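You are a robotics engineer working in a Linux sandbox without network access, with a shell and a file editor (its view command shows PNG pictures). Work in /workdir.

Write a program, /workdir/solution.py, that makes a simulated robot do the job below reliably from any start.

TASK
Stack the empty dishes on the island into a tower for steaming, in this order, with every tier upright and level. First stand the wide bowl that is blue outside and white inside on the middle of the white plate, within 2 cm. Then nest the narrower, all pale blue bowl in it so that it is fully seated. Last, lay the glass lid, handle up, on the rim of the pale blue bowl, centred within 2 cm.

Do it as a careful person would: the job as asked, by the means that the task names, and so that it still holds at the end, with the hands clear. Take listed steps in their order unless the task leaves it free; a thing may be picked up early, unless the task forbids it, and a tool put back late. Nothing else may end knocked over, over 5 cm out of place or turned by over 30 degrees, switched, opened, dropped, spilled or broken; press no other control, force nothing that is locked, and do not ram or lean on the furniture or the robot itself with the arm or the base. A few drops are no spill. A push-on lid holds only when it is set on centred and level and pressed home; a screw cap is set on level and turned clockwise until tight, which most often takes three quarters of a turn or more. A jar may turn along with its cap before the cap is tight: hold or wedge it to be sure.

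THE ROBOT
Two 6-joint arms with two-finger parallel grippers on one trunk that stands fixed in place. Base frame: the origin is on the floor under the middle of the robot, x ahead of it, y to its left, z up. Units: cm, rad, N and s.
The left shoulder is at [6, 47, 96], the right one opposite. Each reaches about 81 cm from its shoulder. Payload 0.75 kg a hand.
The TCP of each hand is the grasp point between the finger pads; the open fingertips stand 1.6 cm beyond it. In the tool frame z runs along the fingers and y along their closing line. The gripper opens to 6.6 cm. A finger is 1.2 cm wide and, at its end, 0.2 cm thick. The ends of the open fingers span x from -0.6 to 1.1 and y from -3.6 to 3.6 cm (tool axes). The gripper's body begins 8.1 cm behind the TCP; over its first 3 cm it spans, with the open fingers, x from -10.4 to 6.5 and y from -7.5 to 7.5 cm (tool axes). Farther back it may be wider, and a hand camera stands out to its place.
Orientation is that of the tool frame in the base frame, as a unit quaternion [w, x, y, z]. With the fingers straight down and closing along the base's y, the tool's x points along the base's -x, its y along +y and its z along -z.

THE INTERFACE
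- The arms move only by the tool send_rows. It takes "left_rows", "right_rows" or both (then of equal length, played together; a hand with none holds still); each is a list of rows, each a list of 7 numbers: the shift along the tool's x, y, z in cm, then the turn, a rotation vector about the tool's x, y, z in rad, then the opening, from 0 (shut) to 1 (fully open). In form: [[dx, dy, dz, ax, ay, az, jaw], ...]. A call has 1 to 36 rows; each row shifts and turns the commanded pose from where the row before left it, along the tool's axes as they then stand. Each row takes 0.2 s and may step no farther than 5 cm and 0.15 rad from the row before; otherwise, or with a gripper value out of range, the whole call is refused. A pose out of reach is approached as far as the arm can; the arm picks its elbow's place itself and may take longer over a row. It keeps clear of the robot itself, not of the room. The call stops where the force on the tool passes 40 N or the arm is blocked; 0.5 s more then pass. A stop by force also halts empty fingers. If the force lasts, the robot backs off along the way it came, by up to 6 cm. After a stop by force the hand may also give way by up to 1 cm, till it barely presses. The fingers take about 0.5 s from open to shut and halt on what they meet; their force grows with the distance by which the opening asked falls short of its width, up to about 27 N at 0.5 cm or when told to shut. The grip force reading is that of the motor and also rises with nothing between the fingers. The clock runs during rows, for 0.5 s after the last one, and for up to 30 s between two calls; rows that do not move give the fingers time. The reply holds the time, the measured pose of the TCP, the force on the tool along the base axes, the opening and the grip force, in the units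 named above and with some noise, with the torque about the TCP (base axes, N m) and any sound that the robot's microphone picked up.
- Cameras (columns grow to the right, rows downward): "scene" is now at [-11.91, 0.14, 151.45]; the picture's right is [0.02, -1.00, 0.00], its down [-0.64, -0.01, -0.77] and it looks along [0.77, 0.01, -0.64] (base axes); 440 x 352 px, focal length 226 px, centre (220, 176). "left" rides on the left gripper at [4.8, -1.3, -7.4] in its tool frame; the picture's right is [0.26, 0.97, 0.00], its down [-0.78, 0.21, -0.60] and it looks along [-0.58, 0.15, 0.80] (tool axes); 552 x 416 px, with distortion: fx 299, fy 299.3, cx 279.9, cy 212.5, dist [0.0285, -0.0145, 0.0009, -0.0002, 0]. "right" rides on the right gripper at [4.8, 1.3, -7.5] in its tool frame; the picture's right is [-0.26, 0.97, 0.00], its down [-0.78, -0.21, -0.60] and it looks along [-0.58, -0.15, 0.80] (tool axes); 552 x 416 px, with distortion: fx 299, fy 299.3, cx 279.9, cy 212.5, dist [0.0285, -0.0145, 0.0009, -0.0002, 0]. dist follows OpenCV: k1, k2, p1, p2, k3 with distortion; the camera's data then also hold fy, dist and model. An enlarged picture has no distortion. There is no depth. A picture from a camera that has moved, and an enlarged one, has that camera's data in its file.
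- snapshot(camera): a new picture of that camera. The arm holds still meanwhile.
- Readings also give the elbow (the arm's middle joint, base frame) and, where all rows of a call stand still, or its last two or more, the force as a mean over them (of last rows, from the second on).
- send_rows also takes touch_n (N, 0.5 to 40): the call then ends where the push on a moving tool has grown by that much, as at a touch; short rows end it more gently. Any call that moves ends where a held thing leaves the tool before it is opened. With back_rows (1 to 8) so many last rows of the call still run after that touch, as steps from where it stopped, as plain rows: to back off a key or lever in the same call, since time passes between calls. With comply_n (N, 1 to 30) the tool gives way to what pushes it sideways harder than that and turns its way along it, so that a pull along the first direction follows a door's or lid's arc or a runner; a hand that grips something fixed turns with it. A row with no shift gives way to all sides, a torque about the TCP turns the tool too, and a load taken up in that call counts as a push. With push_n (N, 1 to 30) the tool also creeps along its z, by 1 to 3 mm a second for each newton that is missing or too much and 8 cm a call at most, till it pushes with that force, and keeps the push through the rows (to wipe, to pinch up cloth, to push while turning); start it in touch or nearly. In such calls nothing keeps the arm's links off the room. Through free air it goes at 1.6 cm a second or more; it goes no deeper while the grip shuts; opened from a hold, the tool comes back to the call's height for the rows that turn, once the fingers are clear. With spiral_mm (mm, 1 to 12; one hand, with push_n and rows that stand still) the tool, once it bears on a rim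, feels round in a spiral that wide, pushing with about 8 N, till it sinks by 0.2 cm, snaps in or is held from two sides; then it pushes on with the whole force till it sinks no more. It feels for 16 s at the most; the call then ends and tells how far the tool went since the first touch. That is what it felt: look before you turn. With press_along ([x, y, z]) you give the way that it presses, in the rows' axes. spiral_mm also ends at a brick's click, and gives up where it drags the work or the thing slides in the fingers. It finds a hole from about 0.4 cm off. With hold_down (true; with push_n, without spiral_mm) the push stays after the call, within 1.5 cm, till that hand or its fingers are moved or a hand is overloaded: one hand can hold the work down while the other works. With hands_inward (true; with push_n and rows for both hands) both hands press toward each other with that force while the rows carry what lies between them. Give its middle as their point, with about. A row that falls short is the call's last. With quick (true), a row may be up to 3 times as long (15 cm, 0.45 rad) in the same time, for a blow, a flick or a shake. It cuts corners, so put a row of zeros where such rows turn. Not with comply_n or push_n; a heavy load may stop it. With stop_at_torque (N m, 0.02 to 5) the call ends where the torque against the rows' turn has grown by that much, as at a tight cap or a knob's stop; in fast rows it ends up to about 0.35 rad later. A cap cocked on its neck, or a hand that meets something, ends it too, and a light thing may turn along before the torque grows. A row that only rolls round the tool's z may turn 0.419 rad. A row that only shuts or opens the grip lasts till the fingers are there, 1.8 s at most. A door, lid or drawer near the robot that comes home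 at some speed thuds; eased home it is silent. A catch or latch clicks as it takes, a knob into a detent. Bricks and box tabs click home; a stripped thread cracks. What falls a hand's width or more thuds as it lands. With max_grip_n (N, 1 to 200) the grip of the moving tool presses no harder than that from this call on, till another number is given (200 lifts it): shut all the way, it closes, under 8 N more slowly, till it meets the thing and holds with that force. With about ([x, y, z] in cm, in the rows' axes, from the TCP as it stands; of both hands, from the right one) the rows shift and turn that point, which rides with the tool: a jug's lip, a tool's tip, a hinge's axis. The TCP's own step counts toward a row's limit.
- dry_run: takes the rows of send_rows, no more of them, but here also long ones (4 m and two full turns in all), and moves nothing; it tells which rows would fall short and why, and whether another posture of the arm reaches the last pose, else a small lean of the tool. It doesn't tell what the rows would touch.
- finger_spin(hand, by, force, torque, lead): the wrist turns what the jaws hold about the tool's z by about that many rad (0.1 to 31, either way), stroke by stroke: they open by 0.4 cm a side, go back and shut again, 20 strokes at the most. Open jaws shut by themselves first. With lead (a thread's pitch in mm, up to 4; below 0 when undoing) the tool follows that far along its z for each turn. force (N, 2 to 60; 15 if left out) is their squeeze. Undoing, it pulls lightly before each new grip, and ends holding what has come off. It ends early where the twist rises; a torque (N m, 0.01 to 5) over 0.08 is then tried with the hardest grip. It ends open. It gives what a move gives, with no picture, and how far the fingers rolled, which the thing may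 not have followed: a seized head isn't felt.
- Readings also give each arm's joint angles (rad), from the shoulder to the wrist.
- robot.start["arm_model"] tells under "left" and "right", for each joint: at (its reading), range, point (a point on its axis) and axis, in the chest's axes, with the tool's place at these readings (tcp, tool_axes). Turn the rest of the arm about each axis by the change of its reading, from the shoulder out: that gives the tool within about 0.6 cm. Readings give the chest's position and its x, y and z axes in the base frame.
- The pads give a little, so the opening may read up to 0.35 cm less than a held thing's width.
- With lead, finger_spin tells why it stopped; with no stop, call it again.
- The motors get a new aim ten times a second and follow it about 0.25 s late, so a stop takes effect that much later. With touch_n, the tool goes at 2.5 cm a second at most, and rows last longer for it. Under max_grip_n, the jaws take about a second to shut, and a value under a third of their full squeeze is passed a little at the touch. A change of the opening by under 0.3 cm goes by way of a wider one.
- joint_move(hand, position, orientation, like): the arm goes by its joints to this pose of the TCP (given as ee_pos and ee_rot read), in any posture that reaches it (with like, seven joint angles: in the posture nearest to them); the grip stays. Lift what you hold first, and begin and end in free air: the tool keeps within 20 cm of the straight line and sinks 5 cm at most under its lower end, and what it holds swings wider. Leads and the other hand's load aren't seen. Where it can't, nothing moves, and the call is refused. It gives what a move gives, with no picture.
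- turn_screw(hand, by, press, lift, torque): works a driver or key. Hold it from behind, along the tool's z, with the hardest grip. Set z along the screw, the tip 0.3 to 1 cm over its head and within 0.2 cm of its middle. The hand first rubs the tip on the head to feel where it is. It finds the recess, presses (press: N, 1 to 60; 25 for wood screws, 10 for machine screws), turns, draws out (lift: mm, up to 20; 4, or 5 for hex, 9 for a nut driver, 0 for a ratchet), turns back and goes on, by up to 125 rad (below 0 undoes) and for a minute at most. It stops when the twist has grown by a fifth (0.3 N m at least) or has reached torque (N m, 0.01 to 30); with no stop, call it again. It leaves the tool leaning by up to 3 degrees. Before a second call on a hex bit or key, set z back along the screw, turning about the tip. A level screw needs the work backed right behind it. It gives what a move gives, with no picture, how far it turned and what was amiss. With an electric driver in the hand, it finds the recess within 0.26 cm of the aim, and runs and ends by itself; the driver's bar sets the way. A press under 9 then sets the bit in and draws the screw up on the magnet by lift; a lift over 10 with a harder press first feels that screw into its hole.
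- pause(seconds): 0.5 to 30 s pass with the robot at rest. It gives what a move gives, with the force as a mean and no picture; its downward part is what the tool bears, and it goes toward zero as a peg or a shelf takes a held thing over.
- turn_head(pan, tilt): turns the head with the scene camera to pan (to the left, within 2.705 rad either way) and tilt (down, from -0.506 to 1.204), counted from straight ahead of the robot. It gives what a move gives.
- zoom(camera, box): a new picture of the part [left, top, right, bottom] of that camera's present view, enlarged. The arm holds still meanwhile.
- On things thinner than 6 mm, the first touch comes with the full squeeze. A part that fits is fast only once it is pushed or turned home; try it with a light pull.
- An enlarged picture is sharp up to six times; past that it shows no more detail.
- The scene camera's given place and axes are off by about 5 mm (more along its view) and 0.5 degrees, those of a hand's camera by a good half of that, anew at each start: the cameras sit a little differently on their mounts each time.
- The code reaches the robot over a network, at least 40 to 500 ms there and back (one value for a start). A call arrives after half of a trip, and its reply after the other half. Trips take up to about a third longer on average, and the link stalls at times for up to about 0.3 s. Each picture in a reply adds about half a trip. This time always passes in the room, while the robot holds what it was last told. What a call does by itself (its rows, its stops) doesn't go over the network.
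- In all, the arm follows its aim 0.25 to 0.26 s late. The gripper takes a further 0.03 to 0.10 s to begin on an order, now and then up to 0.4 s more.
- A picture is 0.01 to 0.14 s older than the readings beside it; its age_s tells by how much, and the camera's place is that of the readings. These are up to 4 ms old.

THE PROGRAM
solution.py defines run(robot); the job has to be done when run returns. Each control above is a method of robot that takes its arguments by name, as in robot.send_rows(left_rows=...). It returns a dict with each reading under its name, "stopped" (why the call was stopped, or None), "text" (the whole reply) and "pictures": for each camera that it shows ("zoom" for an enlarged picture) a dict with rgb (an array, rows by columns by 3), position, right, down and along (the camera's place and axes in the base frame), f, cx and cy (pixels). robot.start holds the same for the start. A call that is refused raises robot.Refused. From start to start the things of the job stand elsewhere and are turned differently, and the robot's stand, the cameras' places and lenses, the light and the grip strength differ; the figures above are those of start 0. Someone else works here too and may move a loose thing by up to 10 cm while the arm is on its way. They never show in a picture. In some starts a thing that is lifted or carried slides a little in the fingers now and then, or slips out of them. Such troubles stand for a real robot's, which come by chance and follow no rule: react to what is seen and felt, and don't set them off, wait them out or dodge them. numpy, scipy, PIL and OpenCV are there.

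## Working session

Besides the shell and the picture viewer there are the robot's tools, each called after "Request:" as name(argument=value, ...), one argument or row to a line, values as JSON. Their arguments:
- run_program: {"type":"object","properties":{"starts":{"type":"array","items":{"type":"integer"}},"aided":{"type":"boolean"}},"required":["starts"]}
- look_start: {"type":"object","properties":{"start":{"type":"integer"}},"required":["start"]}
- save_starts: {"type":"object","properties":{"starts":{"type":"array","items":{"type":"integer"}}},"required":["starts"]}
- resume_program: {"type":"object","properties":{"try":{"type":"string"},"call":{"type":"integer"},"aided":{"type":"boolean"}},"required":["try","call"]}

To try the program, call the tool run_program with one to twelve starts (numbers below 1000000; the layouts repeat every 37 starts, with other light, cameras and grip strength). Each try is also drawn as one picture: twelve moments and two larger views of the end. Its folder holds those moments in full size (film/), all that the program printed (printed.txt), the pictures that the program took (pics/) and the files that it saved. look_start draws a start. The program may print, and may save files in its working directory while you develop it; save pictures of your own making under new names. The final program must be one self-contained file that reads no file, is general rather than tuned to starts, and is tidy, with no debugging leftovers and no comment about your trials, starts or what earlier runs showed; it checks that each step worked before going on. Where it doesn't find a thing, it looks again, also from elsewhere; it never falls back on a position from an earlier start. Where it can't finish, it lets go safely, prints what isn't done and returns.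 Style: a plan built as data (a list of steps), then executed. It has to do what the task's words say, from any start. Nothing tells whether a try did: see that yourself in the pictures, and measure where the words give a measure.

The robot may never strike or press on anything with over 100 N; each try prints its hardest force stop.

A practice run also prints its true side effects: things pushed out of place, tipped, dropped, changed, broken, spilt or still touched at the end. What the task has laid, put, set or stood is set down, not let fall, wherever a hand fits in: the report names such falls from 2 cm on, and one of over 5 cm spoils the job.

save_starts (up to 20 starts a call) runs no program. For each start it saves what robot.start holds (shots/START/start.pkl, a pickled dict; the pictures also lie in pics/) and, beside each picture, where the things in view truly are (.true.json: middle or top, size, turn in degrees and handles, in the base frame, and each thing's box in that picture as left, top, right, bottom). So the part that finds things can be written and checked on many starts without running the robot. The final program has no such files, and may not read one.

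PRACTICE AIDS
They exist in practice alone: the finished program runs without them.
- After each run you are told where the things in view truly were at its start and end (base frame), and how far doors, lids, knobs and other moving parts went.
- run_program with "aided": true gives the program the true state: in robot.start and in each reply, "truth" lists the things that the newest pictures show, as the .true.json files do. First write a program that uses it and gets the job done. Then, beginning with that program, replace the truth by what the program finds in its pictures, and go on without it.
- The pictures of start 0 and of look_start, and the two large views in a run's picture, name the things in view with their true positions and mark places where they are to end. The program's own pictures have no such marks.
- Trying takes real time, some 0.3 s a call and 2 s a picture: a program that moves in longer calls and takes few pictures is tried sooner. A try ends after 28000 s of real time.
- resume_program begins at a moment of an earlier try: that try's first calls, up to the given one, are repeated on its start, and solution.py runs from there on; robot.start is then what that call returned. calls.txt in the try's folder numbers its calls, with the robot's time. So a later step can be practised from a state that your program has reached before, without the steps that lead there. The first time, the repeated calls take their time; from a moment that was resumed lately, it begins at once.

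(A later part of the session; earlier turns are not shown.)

```bash
cd /workdir/dev; cat p7_task.py
```

```text
# ---------------------------------------------------------------------------- keeping track of the dishes

CLEAR = 0.55                   # support at which a fit is believed
CLEAR_COVERED = 0.42           # the same for a dish under others
LEVEL = np.radians(4.0)

# How far a dish may be from a guess: shifted in x, y, z and tilted about x, y.
RESTING = (1.3, 1.3, 0.0, 0.06, 0.06)
ASKEW = (2.0, 2.0, 1.5, 0.25, 0.25)
HELD = (0.8, 0.8, 0.6, 0.13, 0.13)
FROM_HAND = (1.0, 1.0, 0.8, 0.07, 0.07)


class Mishap(Exception):
    """Something did not go as planned."""


def expect(condition, otherwise):
    if not condition:
        raise Mishap(otherwise)


class Kitchen:
    """The arms, the head camera and where the dishes were last seen."""

    def __init__(self, robot):
        self.arms = [Arm(robot, "left"), Arm(robot, "right")]
        self.head = HeadCamera(robot)
        self.where = {}

    def others(self, dish):
        return {other: pose for other, pose in self.where.items() if other is not dish}

    def load_on(self, dish):
        """The dishes that rest in or on a dish, from the bottom up."""
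        return [other for other in DISHES[DISHES.index(dish) + 1:] if dish in self.where and other in self.where
                and gap(self.where[other].p, self.where[dish].p) < dish.radius - 2]

    def resting(self, dish, point):
        """The upright pose of a dish over a point, on the counter or on the lower tiers that are there."""
        heights = [pose.p[2] + other.seat for other, pose in self.where.items()
                   if other in DISHES[:DISHES.index(dish)] and gap(pose.p, point) < other.radius - 2]
        return upright(flat(point) + max(heights, default=COUNTER_Z) * UP)

    def fit(self, view, dish, guess, spread, pivot=None):
        """Fits a dish to a view, and once more if it lies far from the guess."""
        middles, radii = map(np.concatenate, zip(*(arm.balls(arm.pose, arm.width) for arm in self.arms)))
        apart = np.linalg.norm(middles - view.eye, axis=1) > radii + 1.5
        covers = (middles[apart], radii[apart]), self.others(dish).items()
        fit = fit_dish(view, dish, guess, spread, pivot, *covers)
        if np.linalg.norm(fit.pose.p - guess.p) > 1.0 or fit.support < CLEAR:
            fit = max(fit, fit_dish(view, dish, fit.pose, spread, pivot, *covers), key=lambda f: f.support)
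        return fit

    def confirm(self, dish, guess, view=None):
        """Looks for a resting dish near a guess and notes its pose; False if it is not there."""
        view = view or self.head.look(guess.above(dish.height / 2))
        fit = self.fit(view, dish, self.resting(dish, guess.p), RESTING)
        if self.load_on(dish):
            found = fit.support > CLEAR_COVERED
        else:
            if fit.support < CLEAR + 0.1 or fit.pose.tilt > LEVEL:
                askew = self.fit(view, dish, guess, ASKEW, guess.above(dish.height / 2))
                fit = askew if askew.support > fit.support + 0.05 else fit
            found = fit.support > CLEAR and looks_like(view, dish, fit.pose, self.others(dish).items())
        if found:
            self.where[dish] = fit.pose if fit.pose.tilt > LEVEL else self.squared(dish, fit.pose)
        return found

    def squared(self, dish, pose):
        """The upright resting pose with the same middle of the rim."""
        return self.resting(dish, pose.above(dish.bulk[0][1]))

    def viewpoints(self):
        """Maps of the counter, each from somewhere else, with the view to confirm finds in (None: the head's)."""
        for y in (0.0, 25.0, -25.0):
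            if y:
                self.head.face(np.array([50.0, y, COUNTER_Z]))
            yield self.head.map(y), None
        self.head.face(np.array([50.0, 0.0, COUNTER_Z]))
        for arm in self.arms:
            for y in (0.6, 0.1):
                middle = np.array([52.0, y * arm.shoulder[1], COUNTER_Z])
                arrived = arm.travel(look_pose(arm, middle, outward_axes(arm, middle), 48.0))
                view = arm.view()
                arm.travel(arm.home)
                if arrived:
                    yield CounterMap([view]), view

    def take_stock(self):
        """Finds every dish again where it was, or else searches for it."""
        for dish in [dish for dish in DISHES if dish in self.where and not self.confirm(dish, self.where[dish])]:
            del self.where[dish]
        viewpoints = self.viewpoints()
        while missing := [dish for dish in DISHES if dish not in self.where]:
            counter, view = next(viewpoints, (None, None))
            expect(counter, "cannot find the " + " or the ".join(dish.name for dish in missing) + " standing upright")
            for dish in missing:
                stacked = [self.resting(dish, pose.p) for pose in self.where.values()]
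                any(self.confirm(dish, guess) or view and self.confirm(dish, guess, view)
                    for guess in counter.candidates(dish)[:3] + stacked)

    def level_head(self):
        """Corrects the head camera's given height by how large the dishes on the counter look."""
        fits = [self.fit(self.head.look(pose.above(dish.height / 2)), dish, pose, (1.5, 1.5, 1.5, 0, 0))
                for dish, pose in self.where.items()]
        rises = [fit.pose.p[2] - pose.p[2] for fit, pose in zip(fits, self.where.values()) if fit.support > CLEAR]
        self.head.shift -= np.mean(rises or [0.0]) * UP

    def plan(self, dish, start, end, arms=None):
        return plan_carry(arms or self.arms, dish, start, end, self.others(dish), self.head.eye)

    def plan_aside(self, dish, end):
        """The easiest Carry to a bare spot of the counter from which the dish can go on to `end`, and both ways' cost."""
        spots = [spot for spot in self.head.map().free_spots(dish.radius + 1.5)
                 if all(gap(spot, pose.p) > other.radius + dish.radius_below(other.height) + 2.5
                        for other, pose in self.others(dish).items())]
        tried, best = [], (None, np.inf)
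        for spot in sorted(spots, key=lambda spot: max(gap(spot, arm.shoulder) for arm in self.arms)):
            if len(tried) < 8 and all(gap(spot, other) > 3.5 for other in tried):
                tried.append(spot)
                there = self.plan(dish, self.where[dish], upright(spot))
                on = there and self.plan(dish, upright(spot), end)
                if on and there.cost + on.cost < best[1]:
                    best = there, there.cost + on.cost
        return best


# ---------------------------------------------------------------------------- moving one dish

class Transfer:
    """Takes a dish along a Carry, onto a base or (without one) onto the counter, and watches it on the way."""

    def __init__(self, kitchen, dish, carry, base, fussy):
        self.kitchen, self.dish, self.carry, self.base, self.fussy = kitchen, dish, carry, base, fussy
        self.arm, self.where = carry.arm, kitchen.where
        self.grip = carry.grip
        self.offset = np.zeros(3)

    def run(self):
        try:
            for step in (self.align, self.take, self.draw_in, self.try_hold, self.lift, self.bring, self.set_down):
                step()
        except Mishap as mishap:
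            print(f"{self.dish.name}: {mishap}")
            if self.holding:
                self.put_back()
        self.let_go()

    @property
    def holding(self):
        return self.arm.opening == 0 and self.arm.width > 0.1

    @property
    def held(self):
        """Pose of the dish in the hand."""
        return self.arm.pose @ self.grip.inverse()

    def check_unmoved(self):
        """Makes sure that the dish still stands where the hand is going, and follows it if it has shifted a little."""
        was = self.where[self.dish]
        fit = self.kitchen.fit(self.kitchen.head.look(was.above(self.dish.height / 2)), self.dish, was, (1, 1, 0, 0, 0))
        if fit.count > 60:
            expect(fit.support > CLEAR and gap(fit.pose.p, was.p) < 1.1, "it has been moved")
            self.where[self.dish] = fit.pose
            self.carry.start = Pose(fit.pose.p, self.carry.start.R)

    def align(self):
        """Looks at the dish from the hand, to learn where the hand truly is."""
        arm, dish = self.arm, self.dish
        for look in plan_looks(arm, dish, self.carry.start @ self.grip, self.where)[:9:3]:
            expect(arm.travel(look), "the arm was stopped on its way")
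            view = arm.view()
            self.check_unmoved()
            seen = self.kitchen.fit(view, dish, self.where[dish], FROM_HAND, arm.pose.p)
            if seen.support > CLEAR + 0.05:
                arm.calibrate(seen.pose, self.where[dish], dish.pinch[1])
                self.carry = self.kitchen.plan(dish, self.where[dish], self.carry.end, [arm]) or self.carry
                self.grip = self.carry.grip
                return
        raise Mishap("the hand's camera does not see it")

    def take(self):
        arm = self.arm

        def above(distance):
            return arm.raised(self.carry.start @ self.grip, distance * way_out(self.dish, self.carry.start))

        arm.opening = self.dish.wide_open
        expect(arm.travel(above(STANDOFF)) and arm.reach(above(STANDOFF), within=0.4), "the hand cannot get above it")
        self.check_unmoved()
        expect(arm.move(above(1.5), 0.8) and arm.reach(above(0.0), 0.6), "the fingers cannot get round it")
        self.check_unmoved()
        arm.reach(above(0.0), 0.6)
        arm.open_to(0.0)
        expect(self.dish.width[0] < arm.width < self.dish.width[1], "the fingers have no proper hold of it")

    def go(self, tcp, step, within=0.3):
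        """Moves the held dish."""
        arrived = self.arm.reach(tcp, step, within)
        if self.holding:
            self.where[self.dish] = self.held
        expect(self.holding, "it slipped out of the fingers")
        expect(arrived, "the arm was stopped while carrying it")

    def watch(self, lower=0.0):
        """Measures how the dish sits in the fingers, and again while that keeps changing."""
        kitchen, dish = self.kitchen, self.dish
        for _ in range(4):
            guess = self.held
            view = kitchen.head.look(guess.above(dish.height / 2) - lower * UP)
            fit = kitchen.fit(view, dish, guess, HELD, self.arm.pose.p)
            if fit.support < CLEAR + 0.2:
                fit = max(fit, kitchen.fit(view, dish, guess, ASKEW, self.arm.pose.p), key=lambda f: f.support)
            if fit.support > CLEAR:
                self.where[dish] = fit.pose
                self.grip = fit.pose.inverse() @ self.arm.pose
                if np.linalg.norm(fit.pose.p - guess.p) < 1.0:
                    break
            elif fit.count < 60:
                break
            self.arm.rest()
        expect(fit.support > CLEAR or fit.count < 60, "it is not in the hand as it should be")
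        return view

    def watch_base(self, view):
        """Follows the base; the tiers above the wide bowl move with that."""
        tier = WIDE if self.base is PALE else self.base
        was = self.where[tier]
        fit = self.kitchen.fit(view, tier, was, (1, 1, 0, 0, 0))
        if fit.count > 30:
            expect(fit.support > CLEAR_COVERED and gap(fit.pose.p, was.p) < 3, f"the {tier.name} has been moved")
            for dish in {tier, self.base}:
                self.where[dish] = self.where[dish].shifted(fit.pose.p - was.p)

    def aim(self, pose):
        """TCP pose that brings the dish to a pose, or to one as near to it in yaw and tilt as the arm reaches."""
        yaws, tilts, ways = (grid.ravel() for grid in np.meshgrid(np.linspace(-0.7, 0.7, 15), (0.0, 0.05, 0.1, 0.15), YAWS[::4]))
        poses = Pose(pose.p, turn(tilts[:, None] * heading(ways)) @ pose.spun(yaws).R)
        cost = 2 * np.abs(yaws) + 35 * tilts + station_cost(self.arm, self.dish, self.grip, poses, self.dish.loose,
                                                            self.kitchen.others(self.dish), self.kitchen.head.eye, 1.0, 0.22, -0.7)
        expect(np.isfinite(cost.min()), "its place is out of reach")
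        return (poses @ self.grip)[cost.argmin()]

    @property
    def seat(self):
        """Where the foot is to stand."""
        return self.where[self.base].above(self.base.seat) if self.base else self.carry.end.p

    def over_seat(self, height):
        return self.arm.raised(self.aim(Pose(self.seat - self.offset, self.carry.end.R)), height * UP)

    def draw_in(self):
        """Slides a dish that stands too far out to be lifted a little nearer along the counter."""
        arm, start = self.arm, self.carry.start
        excess = arm.lever(arm.pose, start.p) - EASY_LEVER
        way = min(1.3 * excess, 5.0) * unit(flat(arm.shoulder - start.p))
        if excess > 0.5 and all(gap(start.p + way, pose.p) > self.dish.radius + other.radius + 0.5
                                for other, pose in self.kitchen.others(self.dish).items()):
            self.carry.start = start.shifted(way)
            self.go(arm.pose.shifted(way), 0.5, within=1.0)

    def try_hold(self):
        """Lifts the dish a little, and checks that it has not slid toward the fingertips."""
        self.go(self.arm.raised(self.arm.pose, 3.5 * UP), 0.8, within=1.0)
        self.watch()
        slid = self.grip.above(1.0)[2] - self.carry.grip.above(1.0)[2]
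        expect(slid < 1.0 or not self.fussy, "it has slid in the fingers")

    def lift(self):
        """Raises the dish to its carrying height, turning the hand so that it hangs level."""
        for _ in range(2):
            tilt = self.held.tilt
            level = Pose(self.arm.pose.p, (self.held.levelled() @ self.grip).R)
            if not np.isfinite(self.arm.strain(level)):
                level = self.arm.pose
            foot = (level @ self.grip.inverse()).p
            self.go(self.arm.raised(level, max(self.carry.height - foot[2], 0) * UP), 1.0, within=0.6)
            if tilt < 2 * LEVEL:
                break
            self.watch()

    def bring(self):
        """Carries the dish to just above its place."""
        height = self.carry.height - self.seat[2]
        self.go(self.over_seat(height), 1.5, within=0.6)
        for _ in range(3):
            view = self.watch(lower=height / 2)
            if self.base:
                self.watch_base(view)
            tcp = self.over_seat(height)
            if np.linalg.norm((tcp @ self.grip.inverse()).p - self.held.p) < 0.8:
                break
            self.go(tcp, 1.0, within=0.4)

    def press(self):
        """Lowers the dish until it bears on its seat."""
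        seated = self.over_seat(0.0)
        for depth in (0.3, 0.9, 1.5, 2.1):
            height = self.arm.pose.p[2]
            self.arm.move(seated.shifted(-depth * UP), 0.4, pressing=True)
            if depth > 0.3 and height - self.arm.pose.p[2] < 0.25 or self.arm.pose.p[2] < seated.p[2] - 0.9:
                break

    def set_down(self):
        """Stands the dish on its seat, and once more if it comes to stand off the middle."""
        for _ in range(3):
            self.go(self.over_seat(1.8), 0.8)
            self.watch()
            self.go(self.over_seat(1.5), 0.6, within=0.2)
            self.press()
            self.where[self.dish] = down = self.held.shifted((self.seat - self.held.p) * UP)
            fit = self.kitchen.fit(self.kitchen.head.look(down.above(self.dish.height / 2)), self.dish, down,
                                   (0.8, 0.8, 0.0, 0.08, 0.08))
            miss = flat(fit.pose.p - self.seat)
            if not (self.holding and self.base and fit.support > CLEAR and np.linalg.norm(miss) > 0.8):
                break
            self.offset += 0.7 * miss

    def put_back(self):
        """Returns the held dish to where it came from; failing that, lowers it where it is."""
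        self.base, self.carry.end, self.offset = None, self.carry.start, np.zeros(3)
        try:
            if gap(self.held.p, self.seat) > 3.0:
                self.lift()
                self.bring()
            self.set_down()
        except Mishap:
            if self.holding:
                drop = self.held.p[2] - self.kitchen.resting(self.dish, self.held.p).p[2]
                self.arm.move(self.arm.pose.shifted(-(drop + 0.5) * UP), 0.5, pressing=True)

    def let_go(self):
        """Eases off, opens the fingers, draws them out along the wall and parks the arm."""
        arm = self.arm
        if arm.opening == 0:
            arm.move(arm.pose)
            arm.open_to(self.dish.loose)
        start, out = arm.pose, way_out(self.dish, self.held.levelled())
        for distance in (1.5, 3.5, STANDOFF):
            arm.move(arm.raised(start, distance * out), 0.7)
        arm.opening = FULL_OPENING
        expect(arm.travel(arm.home), f"the {arm.side} arm cannot be parked")


# ---------------------------------------------------------------------------- the job

ATTEMPTS = 12
BASES = {WIDE: PLATE, PALE: WIDE, LID: PALE}


def park_arms(kitchen):
    for arm in kitchen.arms:
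        expect(arm.travel(arm.home), f"the {arm.side} arm cannot be parked")


def find_dishes(kitchen):
    kitchen.take_stock()
    kitchen.level_head()
    kitchen.take_stock()


def sits(kitchen, dish, within):
    pose = kitchen.where[dish]
    return gap(pose.p, kitchen.where[BASES[dish]].p) < within and pose.tilt < LEVEL


def next_transfer(kitchen, dish, fussy):
    """The Transfer that brings a dish nearer to its base.

    What lies in the way is put aside first. Where one arm does not easily reach both places, the dish goes by way of the counter.
    """
    base = BASES[dish]
    in_the_way = [other for other in kitchen.load_on(base) + kitchen.load_on(dish) if other is not dish]
    moved = max(in_the_way, key=DISHES.index, default=dish)
    end = kitchen.resting(moved, kitchen.where[base].p)
    carry = None if in_the_way else kitchen.plan(dish, kitchen.where[dish], end)
    aside, cost = kitchen.plan_aside(moved, end) if carry is None or carry.cost > 3.5 else (None, np.inf)
    if carry and carry.cost < cost + 1.0:
        return Transfer(kitchen, dish, carry, base, fussy)
    expect(aside, f"no arm can take the {moved.name} where it has to go")
    return Transfer(kitchen, moved, aside, None, fussy)


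def stack(kitchen, top):
    """Builds the tower up to a dish, and sets again any tier that does not sit level and centred."""
    for attempt in range(ATTEMPTS + 1):
        fussy = attempt < 5
        amiss = [dish for dish in DISHES[1:DISHES.index(top) + 1]
                 if not sits(kitchen, dish, 1.2 if fussy and dish is top else 1.7)]
        if not amiss:
            return
        expect(attempt < ATTEMPTS, f"the {amiss[0].name} does not come to sit level and centred")
        next_transfer(kitchen, amiss[0], fussy).run()
        kitchen.take_stock()


PLAN = [
    ("park the arms", park_arms),
    ("find the dishes", find_dishes),
    ("stand the wide bowl on the plate", stack, WIDE),
    ("nest the pale bowl in the wide bowl", stack, PALE),
    ("lay the lid on the pale bowl", stack, LID),
]


def run(robot):
    kitchen = Kitchen(robot)
    for number, (title, step, *dishes) in enumerate(PLAN):
        try:
            step(kitchen, *dishes)
        except (Mishap, robot.Refused) as trouble:
            print(f"Stopped: {trouble}. Not done: {', '.join(title for title, *_ in PLAN[number:])}.")
            return
        print("Done:", title)
```

```bash
cd /workdir/dev; cat p1_geom.py p2_dishes.py p5_fit.py p6_search.py
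```

```text
"""Stacks plate, wide bowl, pale bowl and glass lid into a tower for steaming.

Lengths are in cm and angles in rad, in the robot's base frame unless a name says otherwise.
"""
from dataclasses import dataclass
from functools import cached_property

import cv2
import numpy as np
from scipy.spatial.transform import Rotation

UP = np.array([0.0, 0.0, 1.0])
COUNTER_Z = 91.4


# ---------------------------------------------------------------------------- geometry

def unit(v):
    return v / np.maximum(np.linalg.norm(v, axis=-1, keepdims=True), 1e-9)


def flat(v):
    return v * np.array([1.0, 1.0, 0.0])


def gap(a, b):
    """Horizontal distance."""
    return np.linalg.norm(flat(a - b), axis=-1)


def heading(azimuth, elevation=0.0):
    azimuth, elevation = np.broadcast_arrays(azimuth, elevation)
    return np.stack([np.cos(azimuth) * np.cos(elevation), np.sin(azimuth) * np.cos(elevation), np.sin(elevation)], -1)


def azimuth_of(v):
    return np.arctan2(v[..., 1], v[..., 0])


def circle(radius, height, count=120):
    return radius * heading(np.linspace(0, 2 * np.pi, count, endpoint=False)) + height * UP


def turn(vector):
    return Rotation.from_rotvec(vector).as_matrix()


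def turn_vector(matrix):
    return Rotation.from_matrix(matrix).as_rotvec()


def axes_from(y, z):
    return np.stack([np.cross(y, z), y, z], -1)


def wrapped(angle):
    return (angle + np.pi) % (2 * np.pi) - np.pi


@dataclass
class Pose:
    """Place and axes of a hand's TCP, a camera or the middle of a dish's foot. Either may be a batch."""
    p: np.ndarray
    R: np.ndarray

    def __matmul__(self, other):
        return Pose(self.p + (self.R @ other.p[..., None])[..., 0], self.R @ other.R)

    def __getitem__(self, index):
        return Pose(self.p[index], self.R[index])

    def inverse(self):
        return Pose(-self.R.T @ self.p, self.R.T)

    def shifted(self, by):
        return Pose(self.p + by, self.R)

    def spun(self, yaw):
        """The same pose turned about its own z."""
        return Pose(self.p, self.R @ turn(np.multiply.outer(yaw, UP)))

    def points(self, local):
        return self.p[..., None, :] + local @ np.swapaxes(self.R, -1, -2)

    def above(self, height):
        """The point so far along its z."""
        return self.p + height * self.R[..., 2]

    def toward(self, other, share):
        """The pose at a share of the straight way to another pose."""
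        share = np.asarray(share)[..., None]
        return Pose(self.p + share * (other.p - self.p), turn(share * turn_vector(other.R @ self.R.T)) @ self.R)

    def levelled(self):
        """The same pose with its z turned upright the shortest way."""
        about = np.cross(self.R[:, 2], UP)
        return Pose(self.p, turn(about / np.sinc(self.tilt / np.pi)) @ self.R)

    @property
    def tilt(self):
        return np.arccos(np.clip(self.R[2, 2], -1, 1))


def upright(foot):
    return Pose(np.asarray(foot, float), np.eye(3))


def camera_pose(picture):
    axes = np.transpose([picture["right"], picture["down"], picture["along"]])
    return Pose(np.array(picture["position"], float), Rotation.from_matrix(axes).as_matrix())


# ---------------------------------------------------------------------------- the dishes

@dataclass(frozen=True)
class Patch:
    """A patch of a dish's surface, with the range of its colour as compared with the counter's stone."""
    radius: float              # toward the camera; away from it if negative
    height: float
    brightness: tuple = (0.0, 9.0)
    blueness: tuple = (-1.0, 1.0)
    roughness: float = 0.06


@dataclass(frozen=True)
class Dish:
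    """A round dish. Its shape is given in pairs of radius and height above the foot."""
    name: str
    shells: tuple              # outlines of its opaque, convex parts, each from the bottom up
    rings: tuple               # circles that show as edges
    bulk: tuple                # cylinders that hold it, the widest first
    patches: tuple
    seat: float = 0.0          # height at which the next tier's foot rests in or on it
    pinch: tuple = ()          # middle of the stretch of wall, or of the knob, that is gripped
    bite: float = 0.0          # how far below that the fingertips go on a wall
    flare: float = 0.0         # slant of the gripped wall
    width: tuple = ()          # least and greatest opening of fingers that hold it
    wide_open: float = 6.6     # opening of the fingers as they come
    loose: float = 6.6         # opening of the fingers as they leave

    @property
    def radius(self):
        return self.bulk[0][0]

    @property
    def height(self):
        return self.bulk[-1][1]

    def radius_below(self, height):
        return max(radius for radius, level in self.shells[0] if level < height)


PLATE = Dish("white plate",
             shells=(((5.5, 0.0), (9.99, 1.81), (9.95, 1.95)),), rings=(), bulk=((10.0, 2.0),),
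             patches=(Patch(6.5, 1.0, (0.6, 9.0), (-0.15, 0.12)), Patch(-3.0, 0.6, (0.6, 9.0), (-0.15, 0.12))),
             seat=0.6)
WIDE = Dish("wide blue and white bowl",
            shells=(((3.45, 0.05), (4.99, 1.67), (5.99, 2.76), (6.8, 4.04), (7.22, 5.32), (7.38, 6.77)),),
            rings=((7.35, 6.78), (3.46, 0.93)), bulk=((7.5, 6.8),),
            patches=(Patch(-6.5, 4.6, (0.5, 9.0), (-0.25, 0.15)), Patch(7.2, 5.3, blueness=(0.2, 1.0), roughness=0.2)),
            seat=0.85, pinch=(7.0, 5.25), bite=1.6, flare=0.3, width=(0.35, 2.2), wide_open=5.4, loose=3.2)
PALE = Dish("pale blue bowl",
            shells=(((3.48, 0.0), (3.79, 0.63), (4.4, 2.25), (5.22, 4.97), (5.95, 8.2)),),
            rings=((5.97, 8.19), (5.74, 8.35), (3.41, 0.85)), bulk=((6.0, 8.3),),
            patches=(Patch(-5.0, 5.0, (0.35, 9.0), (0.02, 0.45)), Patch(5.3, 5.5, blueness=(-0.1, 0.4), roughness=0.2)),
            seat=8.35, pinch=(5.5, 6.95), bite=1.35, flare=0.24, width=(0.2, 1.6), wide_open=5.4, loose=2.0)
LID = Dish("glass lid",
           shells=(((8.1, 0.0), (9.0, 0.79), (9.0, 0.95), (8.1, 1.48)), ((1.16, 3.2), (0.85, 4.3)),
                   ((1.58, 4.47), (1.94, 4.85), (2.01, 5.46), (1.69, 5.8))),
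           rings=((8.21, 1.4), (8.05, 0.01)), bulk=((9.0, 1.6), (6.0, 3.0), (2.0, 5.8)),
           patches=(Patch(0.8, 5.8, (0.0, 0.85), roughness=0.2), Patch(5.0, 2.5, (0.35, 9.0), roughness=0.5)),
           pinch=(0.0, 5.1), width=(1.4, 4.6))
DISHES = (PLATE, WIDE, PALE, LID)


# ---------------------------------------------------------------------------- fitting a dish to a picture

class View:
    """A picture without distortion, with the pose of its camera."""

    def __init__(self, picture, camera):
        self.eye, self.axes = camera.p, camera.R.T
        self.f, self.centre = picture["f"], np.array([picture["cx"], picture["cy"]])
        self.rgb = picture["rgb"].astype(np.float32)
        self.size = np.array(self.rgb.shape[1::-1])

    def depth(self, points):
        return (points - self.eye) @ self.axes[2]

    def pixels(self, points):
        local = (points - self.eye) @ self.axes.T
        return self.centre + self.f * local[..., :2] / np.maximum(local[..., 2:], 1e-3)

    def holds(self, points):
        pixels = self.pixels(points)
        return ((pixels > 2) & (pixels < self.size - 3)).all(-1) & (self.depth(points) > 1.5)

    @cached_property
    def gradients(self):
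        return gradient_squares(self.rgb)

    @cached_property
    def stone(self):
        """Colour of the counter's speckled stone, the grainiest part of the picture."""
        grain = graininess(self.rgb)
        return np.median(self.rgb[grain >= np.percentile(grain, 75)], axis=0) + 1.0


def graininess(rgb):
    grey = rgb.mean(2)
    return cv2.medianBlur(np.minimum(8 * np.abs(grey - cv2.blur(grey, (5, 5))), 255).astype(np.uint8), 15)


def gradient_squares(rgb):
    """Squares and product (xx, xy, yy) of a picture's colour gradient."""
    smooth = cv2.GaussianBlur(rgb, (0, 0), 0.8)
    gx, gy = (cv2.Sobel(smooth, cv2.CV_32F, *order, scale=1 / 8) for order in ((1, 0), (0, 1)))
    return np.dstack([(gx * gx).mean(2), (gx * gy).mean(2), (gy * gy).mean(2)])


def sample(image, pixels):
    grid = pixels.reshape(len(pixels), -1, 2).astype(np.float32)
    values = cv2.remap(image, grid, None, cv2.INTER_LINEAR)
    return values.reshape(pixels.shape[:-1] + image.shape[2:])


def hidden(points, eye, middles, radii):
    """Which points the balls hide from an eye."""
    rays = points - eye
    lengths = np.linalg.norm(rays, axis=-1)
    along = (middles - eye) @ np.swapaxes(rays / lengths[..., None], -1, -2)
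    beside = ((middles - eye) ** 2).sum(-1)[..., None] - along ** 2
    return ((beside < radii[:, None] ** 2) & (along > 0) & (along < lengths[..., None, :] + radii[:, None])).any(-2)


def walled_off(points, eye, shells, pose):
    """Which points the shells of a dish at a pose hide from an eye."""
    rays = points[:, None] + np.arange(0.4, 30, 0.2)[:, None] * unit(eye - points)[:, None]
    local = (rays - pose.p) @ pose.R
    radius, height = np.hypot(local[..., 0], local[..., 1]), local[..., 2]
    walled = np.zeros(len(points), bool)
    for shell in shells:
        radii, heights = np.transpose(shell)
        inside = radius < np.interp(height, heights, radii, left=0)
        walled |= (np.diff(inside) & (height[:, 1:] < heights[-1] + 0.1)).any(1)
    return walled


def behind(points, eye, others):
    """Which points any of some pairs of dish and pose hide from an eye."""
    return np.any([np.zeros(len(points), bool)] + [walled_off(points, eye, dish.shells, pose) for dish, pose in others], axis=0)


def edges(view, dish, pose, spacing=5.0):
    """Points of a dish that should show as edges, and the edges' directions in the picture."""
    loops = [(pose.points(circle(*ring)), [shell for shell in dish.shells if shell[-1][1] > ring[1] + 0.3])
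             for ring in dish.rings]
    for number, shell in enumerate(dish.shells):
        body = pose.points(np.vstack([circle(*level) for level in shell]))
        hull = cv2.convexHull(view.pixels(body).astype(np.float32), returnPoints=False)[:, 0]
        loops.append((body[hull], dish.shells[number + 1:]))
    points, directions = [], []
    for loop, covers in loops:
        loop = np.vstack([loop, loop[:1]])
        pixels = np.clip(view.pixels(loop), -view.size, 2 * view.size)
        run = np.r_[0, np.linalg.norm(np.diff(pixels, axis=0), axis=1).cumsum()]
        at = np.arange(0, run[-1], spacing)[:, None] + [-2, 0, 2]
        spots = np.stack([np.interp(at, run, axis, period=run[-1] or 1) for axis in loop.T], -1)
        spots = spots[view.holds(spots[:, 1]) & ~walled_off(spots[:, 1], view.eye, covers, pose)]
        points.append(spots[:, 1])
        directions.append(unit(view.pixels(spots[:, 2]) - view.pixels(spots[:, 0])))
    return np.vstack(points), np.vstack(directions)


def edge_profiles(view, pixels, along, across, reach):
    """How much the picture looks like an edge running `along`, and how steep it is, out to `reach` pixels across."""
    offsets = np.arange(-reach, reach + 1.0)[:, None, None] * across[:, None, None]
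    xx, xy, yy = np.moveaxis(sample(view.gradients, pixels[:, None, None] + offsets
                                    + np.arange(-6, 7, 1.5)[:, None] * along[:, None, None]), -1, 0)
    nx, ny = across.T[:, :, None, None]
    steep = np.maximum(nx * nx * xx + 2 * nx * ny * xy + ny * ny * yy, 0)
    straight = (steep - 3 * (xx + yy - steep)) / (xx + yy + 2.0)
    return np.maximum(straight, -0.5).mean(-1), np.sqrt(steep).mean(-1)


def summits(profiles):
    """Where the profiles have a maximum, and its exact offset from their middle."""
    before, here, after = profiles[:, :-2], profiles[:, 1:-1], profiles[:, 2:]
    offset = np.arange(here.shape[1]) - here.shape[1] // 2 + 0.5 * (before - after) / np.minimum(before - 2 * here + after, -1e-6)
    return (here > before) & (here >= after), offset


def edge_peaks(straight, steep):
    """Likely edges in the profiles: the profile's number, the offset in pixels and a weight.

    A border between smooth glaze and speckled stone of like colour is faint: it is straight without being the steepest.
    """
    weight = straight[:, 1:-1]
    sharp, sharp_at = summits(steep)
    faint, faint_at = summits(steep * np.maximum(straight, 0))
    faint &= cv2.dilate((sharp & (weight > 0.4)).astype(np.uint8), np.ones((1, 3))) == 0
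    peaks = np.nonzero((sharp | faint) & (weight > 0.2))
    return peaks[0], np.where(sharp, sharp_at, faint_at)[peaks], weight[peaks]


@dataclass
class Fit:
    pose: Pose
    support: float             # share of the edges in view that the picture bears out
    count: int                 # number of edge points in view


def fit_dish(view, dish, guess, spread, pivot=None, balls=None, others=()):
    """The pose of a dish that best explains the edges in a view.

    `spread` tells how far it may be from the guess: shifted in x, y, z and tilted about x, y round `pivot`.
    `balls` (an arm) and `others` (pairs of dish and pose) hide parts of it.
    """
    pivot = guess.p if pivot is None else pivot
    spread = np.array(spread, float) + 1e-4
    rng = np.random.default_rng(0)
    state = np.zeros(5)

    def posed(state):
        shift, tilt = np.split(state * spread, [3])
        R = turn([*tilt, 0.0])
        return Pose(pivot + shift + R @ (guess.p - pivot), R @ guess.R)

    for narrowing in (2.5, 1.0, 0.4, 0.0, 0.0):
        pose = posed(state)
        points, along = edges(view, dish, pose)
        seen = ~behind(points, view.eye, others)
        if balls is not None and len(points):
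            seen &= ~hidden(points, view.eye, *balls)
        if seen.sum() < 15:
            return Fit(guess, 0.0, 0)
        points, along = points[seen], along[seen]
        across, pixels = along[:, ::-1] * [1, -1], view.pixels(points)
        local = pose.inverse().points(points)
        slopes = np.stack([((view.pixels(posed(state + 0.01 * d).points(local)) - pixels) * across).sum(1) / 0.01
                           for d in np.eye(5)], 1)
        reach = int(np.clip(narrowing * np.percentile(np.linalg.norm(slopes, axis=1), 80), 5, 90))
        row, offset, weight = edge_peaks(*edge_profiles(view, pixels, along, across, reach))
        if len(row) < 15:
            return Fit(guess, 0.0, len(points))
        slack = 1.0 + reach / 25

        def agreement(steps):
            """For each step of the state and each peak, how well the peak fits."""
            return weight * np.exp(-0.5 * ((steps @ slopes[row].T - offset) / slack) ** 2)

        steps = np.zeros((1, 5))
        if narrowing:
            picks = rng.choice(len(row), (1500, 2 + (spread > 0.01).sum() // 2), p=weight / weight.sum())
            A = slopes[row[picks]]
            wanted = np.swapaxes(A, 1, 2) @ offset[picks][..., None] - 4 * state[:, None]
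            steps = np.vstack([steps, np.linalg.solve(np.swapaxes(A, 1, 2) @ A + 4 * np.eye(5), wanted)[..., 0]])
        for keep in (20, 20, 20, 20, 1, 1):
            best = np.maximum.reduceat(agreement(steps), np.flatnonzero(np.diff(row, prepend=-1)), axis=1)
            steps = steps[np.argsort(1.5 * ((state + steps) ** 2).sum(1) - best.sum(1))[:keep]]
            A = np.swapaxes(agreement(steps)[..., None] * slopes[row], 1, 2) / (3 * slack ** 2)
            steps = np.linalg.solve(A @ slopes[row] + np.eye(5), (A @ offset - state)[..., None])[..., 0]
        state = state + steps[0]
    borne_out = np.unique(row[(np.abs(slopes[row] @ steps[0] - offset) < 2.0) & (weight > 0.4)])
    return Fit(posed(state), len(borne_out) / len(points), len(points))


def looks_like(view, dish, pose, others=()):
    """Whether a view shows the colours of a dish at a pose, as far as `others` do not hide it."""
    arc = heading(azimuth_of(view.eye - pose.p) + np.linspace(-0.7, 0.7, 25))
    for patch in dish.patches:
        points = pose.above(patch.height) + patch.radius * arc
        points = points[view.holds(points)]
        if len(points) < 10:
            return False
        if behind(points, view.eye, others).mean() > 0.2:
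            continue
        red, green, blue = (sample(view.rgb, view.pixels(points)) / view.stone).T
        brightness = (red + green + blue) / 3
        if not (patch.brightness[0] < np.median(brightness) < patch.brightness[1]
                and patch.blueness[0] < np.median((blue - red) / (blue + red + 0.02)) < patch.blueness[1]
                and np.median(np.abs(np.diff(brightness))) < patch.roughness * np.median(brightness)):
            return False
    return True


# ---------------------------------------------------------------------------- searching the counter

CELL = 0.25


class CounterMap:
    """The counter as seen from above, put together from views that share one eye."""

    def __init__(self, views):
        self.views, self.eye = views, views[0].eye
        x, y = np.mgrid[10:100:CELL, -75:75:CELL]
        self.grid = np.dstack([x, y, np.full_like(x, COUNTER_Z)])
        self.rgb = np.zeros(self.grid.shape, np.float32)
        for view in views:
            held = view.holds(self.grid)
            self.rgb[held] = (160 * sample(view.rgb, view.pixels(self.grid)) / view.stone)[held]

    def candidates(self, dish):
        """Poses on the counter at which a ring like the dish's rim and its colours show, the clearest first."""
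        radius, height = max(dish.shells[0])
        scale = (self.eye[2] - COUNTER_Z) / (self.eye[2] - COUNTER_Z - height)
        xx, xy, yy = np.moveaxis(gradient_squares(self.rgb), -1, 0)
        v, u = np.mgrid[-52:53, -52:53]
        twice = 2 * np.arctan2(v, u)
        score = -1.0
        for stretch in (0.97, 1.0, 1.03):
            band = np.exp(-0.3 * (np.hypot(u, v) - radius * scale * stretch / CELL) ** 2)
            score = np.maximum(score, sum(cv2.filter2D(part / (xx + yy + 6.0), -1, band * wave / band.sum())
                                          for part, wave in ((xx - yy, np.cos(twice)), (2 * xy, np.sin(twice)))))
        peaks = (score == cv2.dilate(score, np.ones((13, 13)))) & (score > 0.15)
        spots = self.grid[peaks][np.argsort(-score[peaks])[:25]]
        poses = [upright(flat(self.eye + (spot - self.eye) / scale) + COUNTER_Z * UP) for spot in spots]
        return [pose for pose in poses if any(looks_like(view, dish, pose) for view in self.views)]

    def free_spots(self, radius):
        """Places, 1 cm apart, with bare stone all round them out to a radius."""
        grain = graininess(self.rgb)
        colour = cv2.blur(self.rgb, (11, 11))
        stone = ((grain > 0.3 * np.percentile(grain, 90)) & (colour.mean(2) > 70)
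                 & (np.ptp(colour, axis=2) < 0.25 * colour.mean(2)))
        room = cv2.distanceTransform(np.pad(stone, 1).astype(np.uint8), cv2.DIST_L2, 5)[1:-1, 1:-1] * CELL
        return self.grid[::4, ::4][room[::4, ::4] > radius]


class HeadCamera:
    """The scene camera, which enlarges what it is asked to look at."""

    def __init__(self, robot):
        self.robot = robot
        self.picture = robot.start["pictures"]["scene"]
        self.shift = np.zeros(3)

    def view_of(self, picture):
        return View(picture, camera_pose(picture).shifted(self.shift))

    @property
    def eye(self):
        return self.shift + self.picture["position"]

    def face(self, point):
        way = point - self.eye
        self.robot.turn_head(pan=float(azimuth_of(way)), tilt=float(min(np.arctan2(-way[2], gap(way, 0)), 1.2)))
        self.picture = self.robot.snapshot(camera="scene")["pictures"]["scene"]

    def look(self, point, half_width=16.0):
        """An enlarged view round a point; the head turns if that lies at the picture's edge."""
        if not self.view_of(self.picture).holds(point + circle(10.0, 0.0, 8)).all():
            self.face(point)
        whole = self.view_of(self.picture)
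        half = whole.size * np.clip(half_width * whole.f / whole.depth(point) / whole.size[0], 1 / 12, 1 / 2)
        middle = np.clip(whole.pixels(point), half, whole.size - half)
        reply = self.robot.zoom(camera="scene", box=np.r_[middle - half, middle + half].tolist())
        return self.view_of(reply["pictures"]["zoom"])

    def map(self, y=0.0):
        return CounterMap([self.look(np.array([50.0, y + side, COUNTER_Z + 3]), 40.0) for side in (24, -24)])
```

```bash
cd /workdir/dev; cat xspy.py q.py brief.py build.sh; wc ../runs/032_start100/log.txt
```

```text
import pickle, sys, traceback
np.set_printoptions(precision=2, suppress=True, linewidth=200)
TRUE = {PLATE:'side plate', WIDE:'cereal bowl', PALE:'pale blue serving bowl', LID:'saucepan lid'}
K4 = {d:n[:4] for d,n in TRUE.items()}
class Spy:
    tr=None; rel=None; t0=0
    def __init__(s, robot):
        s.robot=robot; s.start=robot.start; s.Refused=robot.Refused; s.T={}; s.log=[]; s.last=robot.start; s.n=0; s.tag=''; s.out=open('log.txt','w'); s.stops=0; s.note(robot.start)
    def note(s, r):
        for t in r.get('truth') or []:
            if 'centre' in t: s.T[t['name']] = t
        if 'left_ee_pos' in r: s.last = r
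        t=getattr(s,'tr',None)
        if t and 'left_ee_pos' in r and s.T and t.arm.opening==0 and s.tag[:4] not in('take','let_','alig'):
            old=t.arm.reading; t.arm.reading=r; rel=t.arm.pose.inverse().points(s.mid(t.dish)[None])[0]; w=t.arm.width; t.arm.reading=old
            if s.rel is not None and np.linalg.norm(rel-s.rel)>0.7 and s.tag[:5]!='press': s.say('  SLID',s.tag,(rel-s.rel).round(1),'h %.1f'%(s.foot(t.dish)[2]-91.4),'t',s.tilt(t.dish),'w',w,'since %.1fs'%(r['t']-s.t0))
            s.rel=rel
        else: s.rel=None; s.t0=s.last['t']
        if r.get('stopped'): s.say('  STOP', s.tag, r['stopped'][:30] if 'force' in r['stopped'] else r['stopped'])
        elif 'left_ee_pos' in r and s.n:
            extra=[l for l in r['text'].split('\n') if not l.startswith(('t:','left_','right_','chest','head pan','left joints allow','right joints allow','stops so far','truth'))]
            if extra: s.say('TEXT', extra)
        for cam, pic in r.get('pictures', {}).items():
            pic=dict(pic); pic['rgb']=cv2.imencode('.png', pic['rgb'])[1]
            s.log.append(dict(tag=s.tag, cam=cam, n=s.n, pic=pic, T=dict(s.T), r={k:v for k,v in s.last.items() if k not in ('pictures','text','truth','arm_model')}))
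        return r
    def say(s, *a): print(s.n, '%.0fs'%s.last['t'], *a, file=s.out, flush=True)
    def __getattr__(s, name):
        def call(**kw):
            s.n += 1
            return s.note(getattr(s.robot, name)(**kw))
        return call
    def mid(s, d): return np.array(s.T[TRUE[d]]['centre'], float) if TRUE[d] in s.T else np.full(3,np.nan)
    def foot(s, d): return s.mid(d) - d.height/2*UP
    def tilt(s, d): return s.T.get(TRUE[d],{}).get('tilt')
    def tell(s): return ' '.join(f"{K4[d]}{s.foot(d)}t{s.tilt(d)}" for d in DISHES)
SPY=None
def wrap(cls, name, after, before=None):
    f=getattr(cls,name)
    def g(self,*a,**k):
        if before: before(self,*a)
        r=f(self,*a,**k); after(self,r,*a); return r
    setattr(cls,name,g)
def _fit(k,r,view,d,guess,spread,*a):
    SPY.log[-1].setdefault('fits',[]).append((K4[d],r.pose.p,r.pose.R,r.support,r.count,view.eye,view.axes))
    SPY.fits.append('%s%.2f/%d'%(K4[d][0].upper() if d is not LID else 'L',r.support,r.count))
wrap(Kitchen,'fit',_fit)
def fits():
    o=' '.join(SPY.fits); SPY.fits=[]; return o
def stepinfo(name):
    def before(t,*a): SPY.tag=name+'_'+K4[t.dish]; SPY.tr=t
    def after(t,r,*a):
        b=SPY; d=t.dish; ex=''
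        if name=='align': ex='%s cost %.1f lean %.0f bend %.2f>%.2f/L%.0f>%.0f bias %s'%(t.arm.side,t.carry.cost,np.degrees(np.arcsin(t.grip.R[1,2])),-t.arm.joints(t.carry.start@t.grip)[2],-t.arm.joints(t.carry.end@t.grip)[2],t.arm.lever(t.carry.start@t.grip,t.carry.start.p),t.arm.lever(t.carry.end@t.grip,t.carry.end.p),np.degrees(t.arm.bias).round(1))
        elif name=='take': ex='w %.2f moved %s t%s'%(t.arm.width,b.foot(d)-b.at,b.tilt(d))
        else: ex='w %.2f true-seat %s t%s est %s t%.0f'%(t.arm.width,b.foot(d)-(b.foot(t.base)+t.base.seat*UP if t.base else t.seat),b.tilt(d),t.where[d].above(d.height/2)-d.height/2*UP-t.seat,np.degrees(t.where[d].tilt))
        if name=='align': b.at=b.foot(d)
        if name=='draw_in': ex+=' drawn %.1f'%gap(b.foot(d),b.at)
        if name in('lift','try_hold'): ex+=' slid %.1f'%(t.grip.above(1.0)[2]-t.carry.grip.above(1.0)[2])
        if name=='lift': ex+=' sag %.0f'%np.degrees(np.arccos(np.clip(t.grip.R[2]@t.carry.grip.R[2],-1,1)))
        b.say(' ',name.ljust(8),K4[d],ex,'|',fits())
    wrap(Transfer,name,after,before)
for n in ('align','take','draw_in','try_hold','lift','bring','press','set_down','put_back','let_go'): stepinfo(n)
wrap(Kitchen,'take_stock',lambda k,r: SPY.say('STOCK',' '.join('%s%s t%.0f/%s'%(K4[d],(p.p-SPY.foot(d) if SPY.T else p.p).round(1),np.degrees(p.tilt),SPY.tilt(d)) for d,p in k.where.items()),'|',fits()),lambda k: setattr(SPY,'tag','stock'))
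wrap(Kitchen,'plan_aside',lambda k,r,*a: SPY.say('ASIDE',r[0] and r[0].end.p,r[1]))
_run=run
def print(*a,file=None,**k):
    import builtins
    if file: builtins.print(*a,file=file,**k)
    else: SPY.say('>>',*a,'|',fits(),SPY.tell() if 'Done' not in a[0] else '')
def run(robot):
    global SPY
    SPY=Spy(robot); SPY.fits=[]
    try: _run(SPY); SPY.say('END',SPY.tell())
    except Exception: SPY.say('CRASH',traceback.format_exc()); raise
    finally: pickle.dump(SPY.log, open('log.pkl','wb'))
import sys,glob,re,collections,math
for d in sorted(sum([glob.glob('/workdir/runs/'+g) for g in sys.argv[1:]],[])):
    try: L=open(d+'/log.txt').read().split('\n')
    except Exception: continue
    out=[]; stops=collections.Counter(); n=0; slides=0; end=''; last=''
    for l in L:
        w=l.split()
        if len(w)<3: continue
        k=w[2]
        if k=='STOP': stops[w[3]]+=1
        elif k=='align': last='%s %s %s lean%s b%s'%(w[0],w[3],w[4][0],w[8],w[10]); n+=1
        elif k=='SLID':
            if ' w 0.0 ' in l:
                if not out or 'OUT' not in out[-1]: out.append(w[0]+' OUT '+' '.join(w[3:]))
            else: slides+=1
        elif k=='END':
            P=[[float(x) for x in m.split()] for m in re.findall(r'\[(.*?)\]',l)]
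            end='%s calls'%w[0]
            if P[0][0]==P[0][0]: end+=' off %s z %s t%s'%([round(math.dist(P[i][:2],P[i-1][:2]),1) for i in (1,2,3)],[p[2] for p in P[1:]],','.join(re.findall(r'\]t(\S+)',l)))
        elif k=='set_down':
            m=re.search(r'true-seat \[(.*?)\] t(\S*)',l); v=[float(x) for x in m[1].split()]
            if m[2]!='None' and (int(m[2])>4 or v[2]>0.6): out.append('%s set %s t%s'%(last,v,m[2]))
        elif k=='>>' and w[3]!='Done:':
            t=l[l.index('>>')+3:]; t,rest=t.split('|',1)
            if 'has been moved' in t and re.match(r' \w0\.[0-3]',rest): out.append(w[0]+' moved:'+t[:4])
            else: out.append('%s %s|%s'%(w[0],t,re.sub(' +',' ',rest)[:200]))
        elif k in('CRASH','TEXT'): out.append(l[:250])
    print('==',d.split('/')[-1],end,'grips',n,'slides',slides,dict(stops) or '')
    for o in out: print('   ',o)
import sys,glob,re,collections
for d in sorted(sum([glob.glob('/workdir/runs/'+g) for g in sys.argv[1:]],[])):
    try: L=open(d+'/log.txt').read().split('\n')
    except Exception: continue
    print('==',d.split('/')[-1]); stops=collections.Counter(); cur=''
    for l in L:
        w=l.split()
        if len(w)<3: continue
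        k=w[2]
        if k=='STOP': stops[w[3]]+=1
        elif k=='align': cur='%s %s %s lean%s b%s'%(w[0],w[3],w[4][0],w[8],w[10])
        elif k=='take': cur+=' |w%s mv%s'%(w[5],re.search(r'moved (\[.*?\] t\S*)',l)[1].replace('  ',' '))
        elif k=='draw_in' and float(re.search(r'drawn (\S+)',l)[1])>1.2: cur+=' |drawn%s'%re.search(r'drawn (\S+)',l)[1]
        elif k=='try_hold': cur+=' |slid%s'%re.search(r'slid (\S+)',l)[1]
        elif k=='END':
            P=[[float(x) for x in m.split()] for m in re.findall(r'\[(.*?)\]',l)]; import math
            if P[0][0]==P[0][0]: print('  END',w[0],w[1],'off',[round(math.dist(P[i][:2],P[i-1][:2]),1) for i in (1,2,3)],'z',[p[2] for p in P[1:]],re.findall(r'\]t(\S+)',l))
        elif k=='lift': cur+=' |w%s sag%s'%(w[5],re.search(r'sag (\S+)',l)[1])
        elif k in('set_down','let_go'):
            cur+=' |%s %s'%(k[0],re.search(r'true-seat (\[.*?\] t\S*)',l)[1].replace('  ',' '))
            if k=='let_go': print(' ',cur); cur=''
        elif k=='>>' and w[3]!='Done:': print(' ',w[0],l[l.index('>>'):][:330])
        elif k=='STOCK':
            n=len(l.split('|')[1].split())
            if n>4 and int(w[0])>20: print('  stock',w[0],l.split('|')[1][:160])
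        elif k in('CRASH','TEXT','SLID'): print(' ',l[:250])
    if stops: print('  stops',dict(stops))
#!/bin/bash
cd /workdir/dev; cat p1_geom.py p2_dishes.py p5_fit.py p6_search.py p3_arm.py p4_plan.py p7_task.py "$@" > ../solution.py; python3 -c "import ast;ast.parse(open('../solution.py').read())"
  128  2441 13433 ../runs/032_start100/log.txt
```

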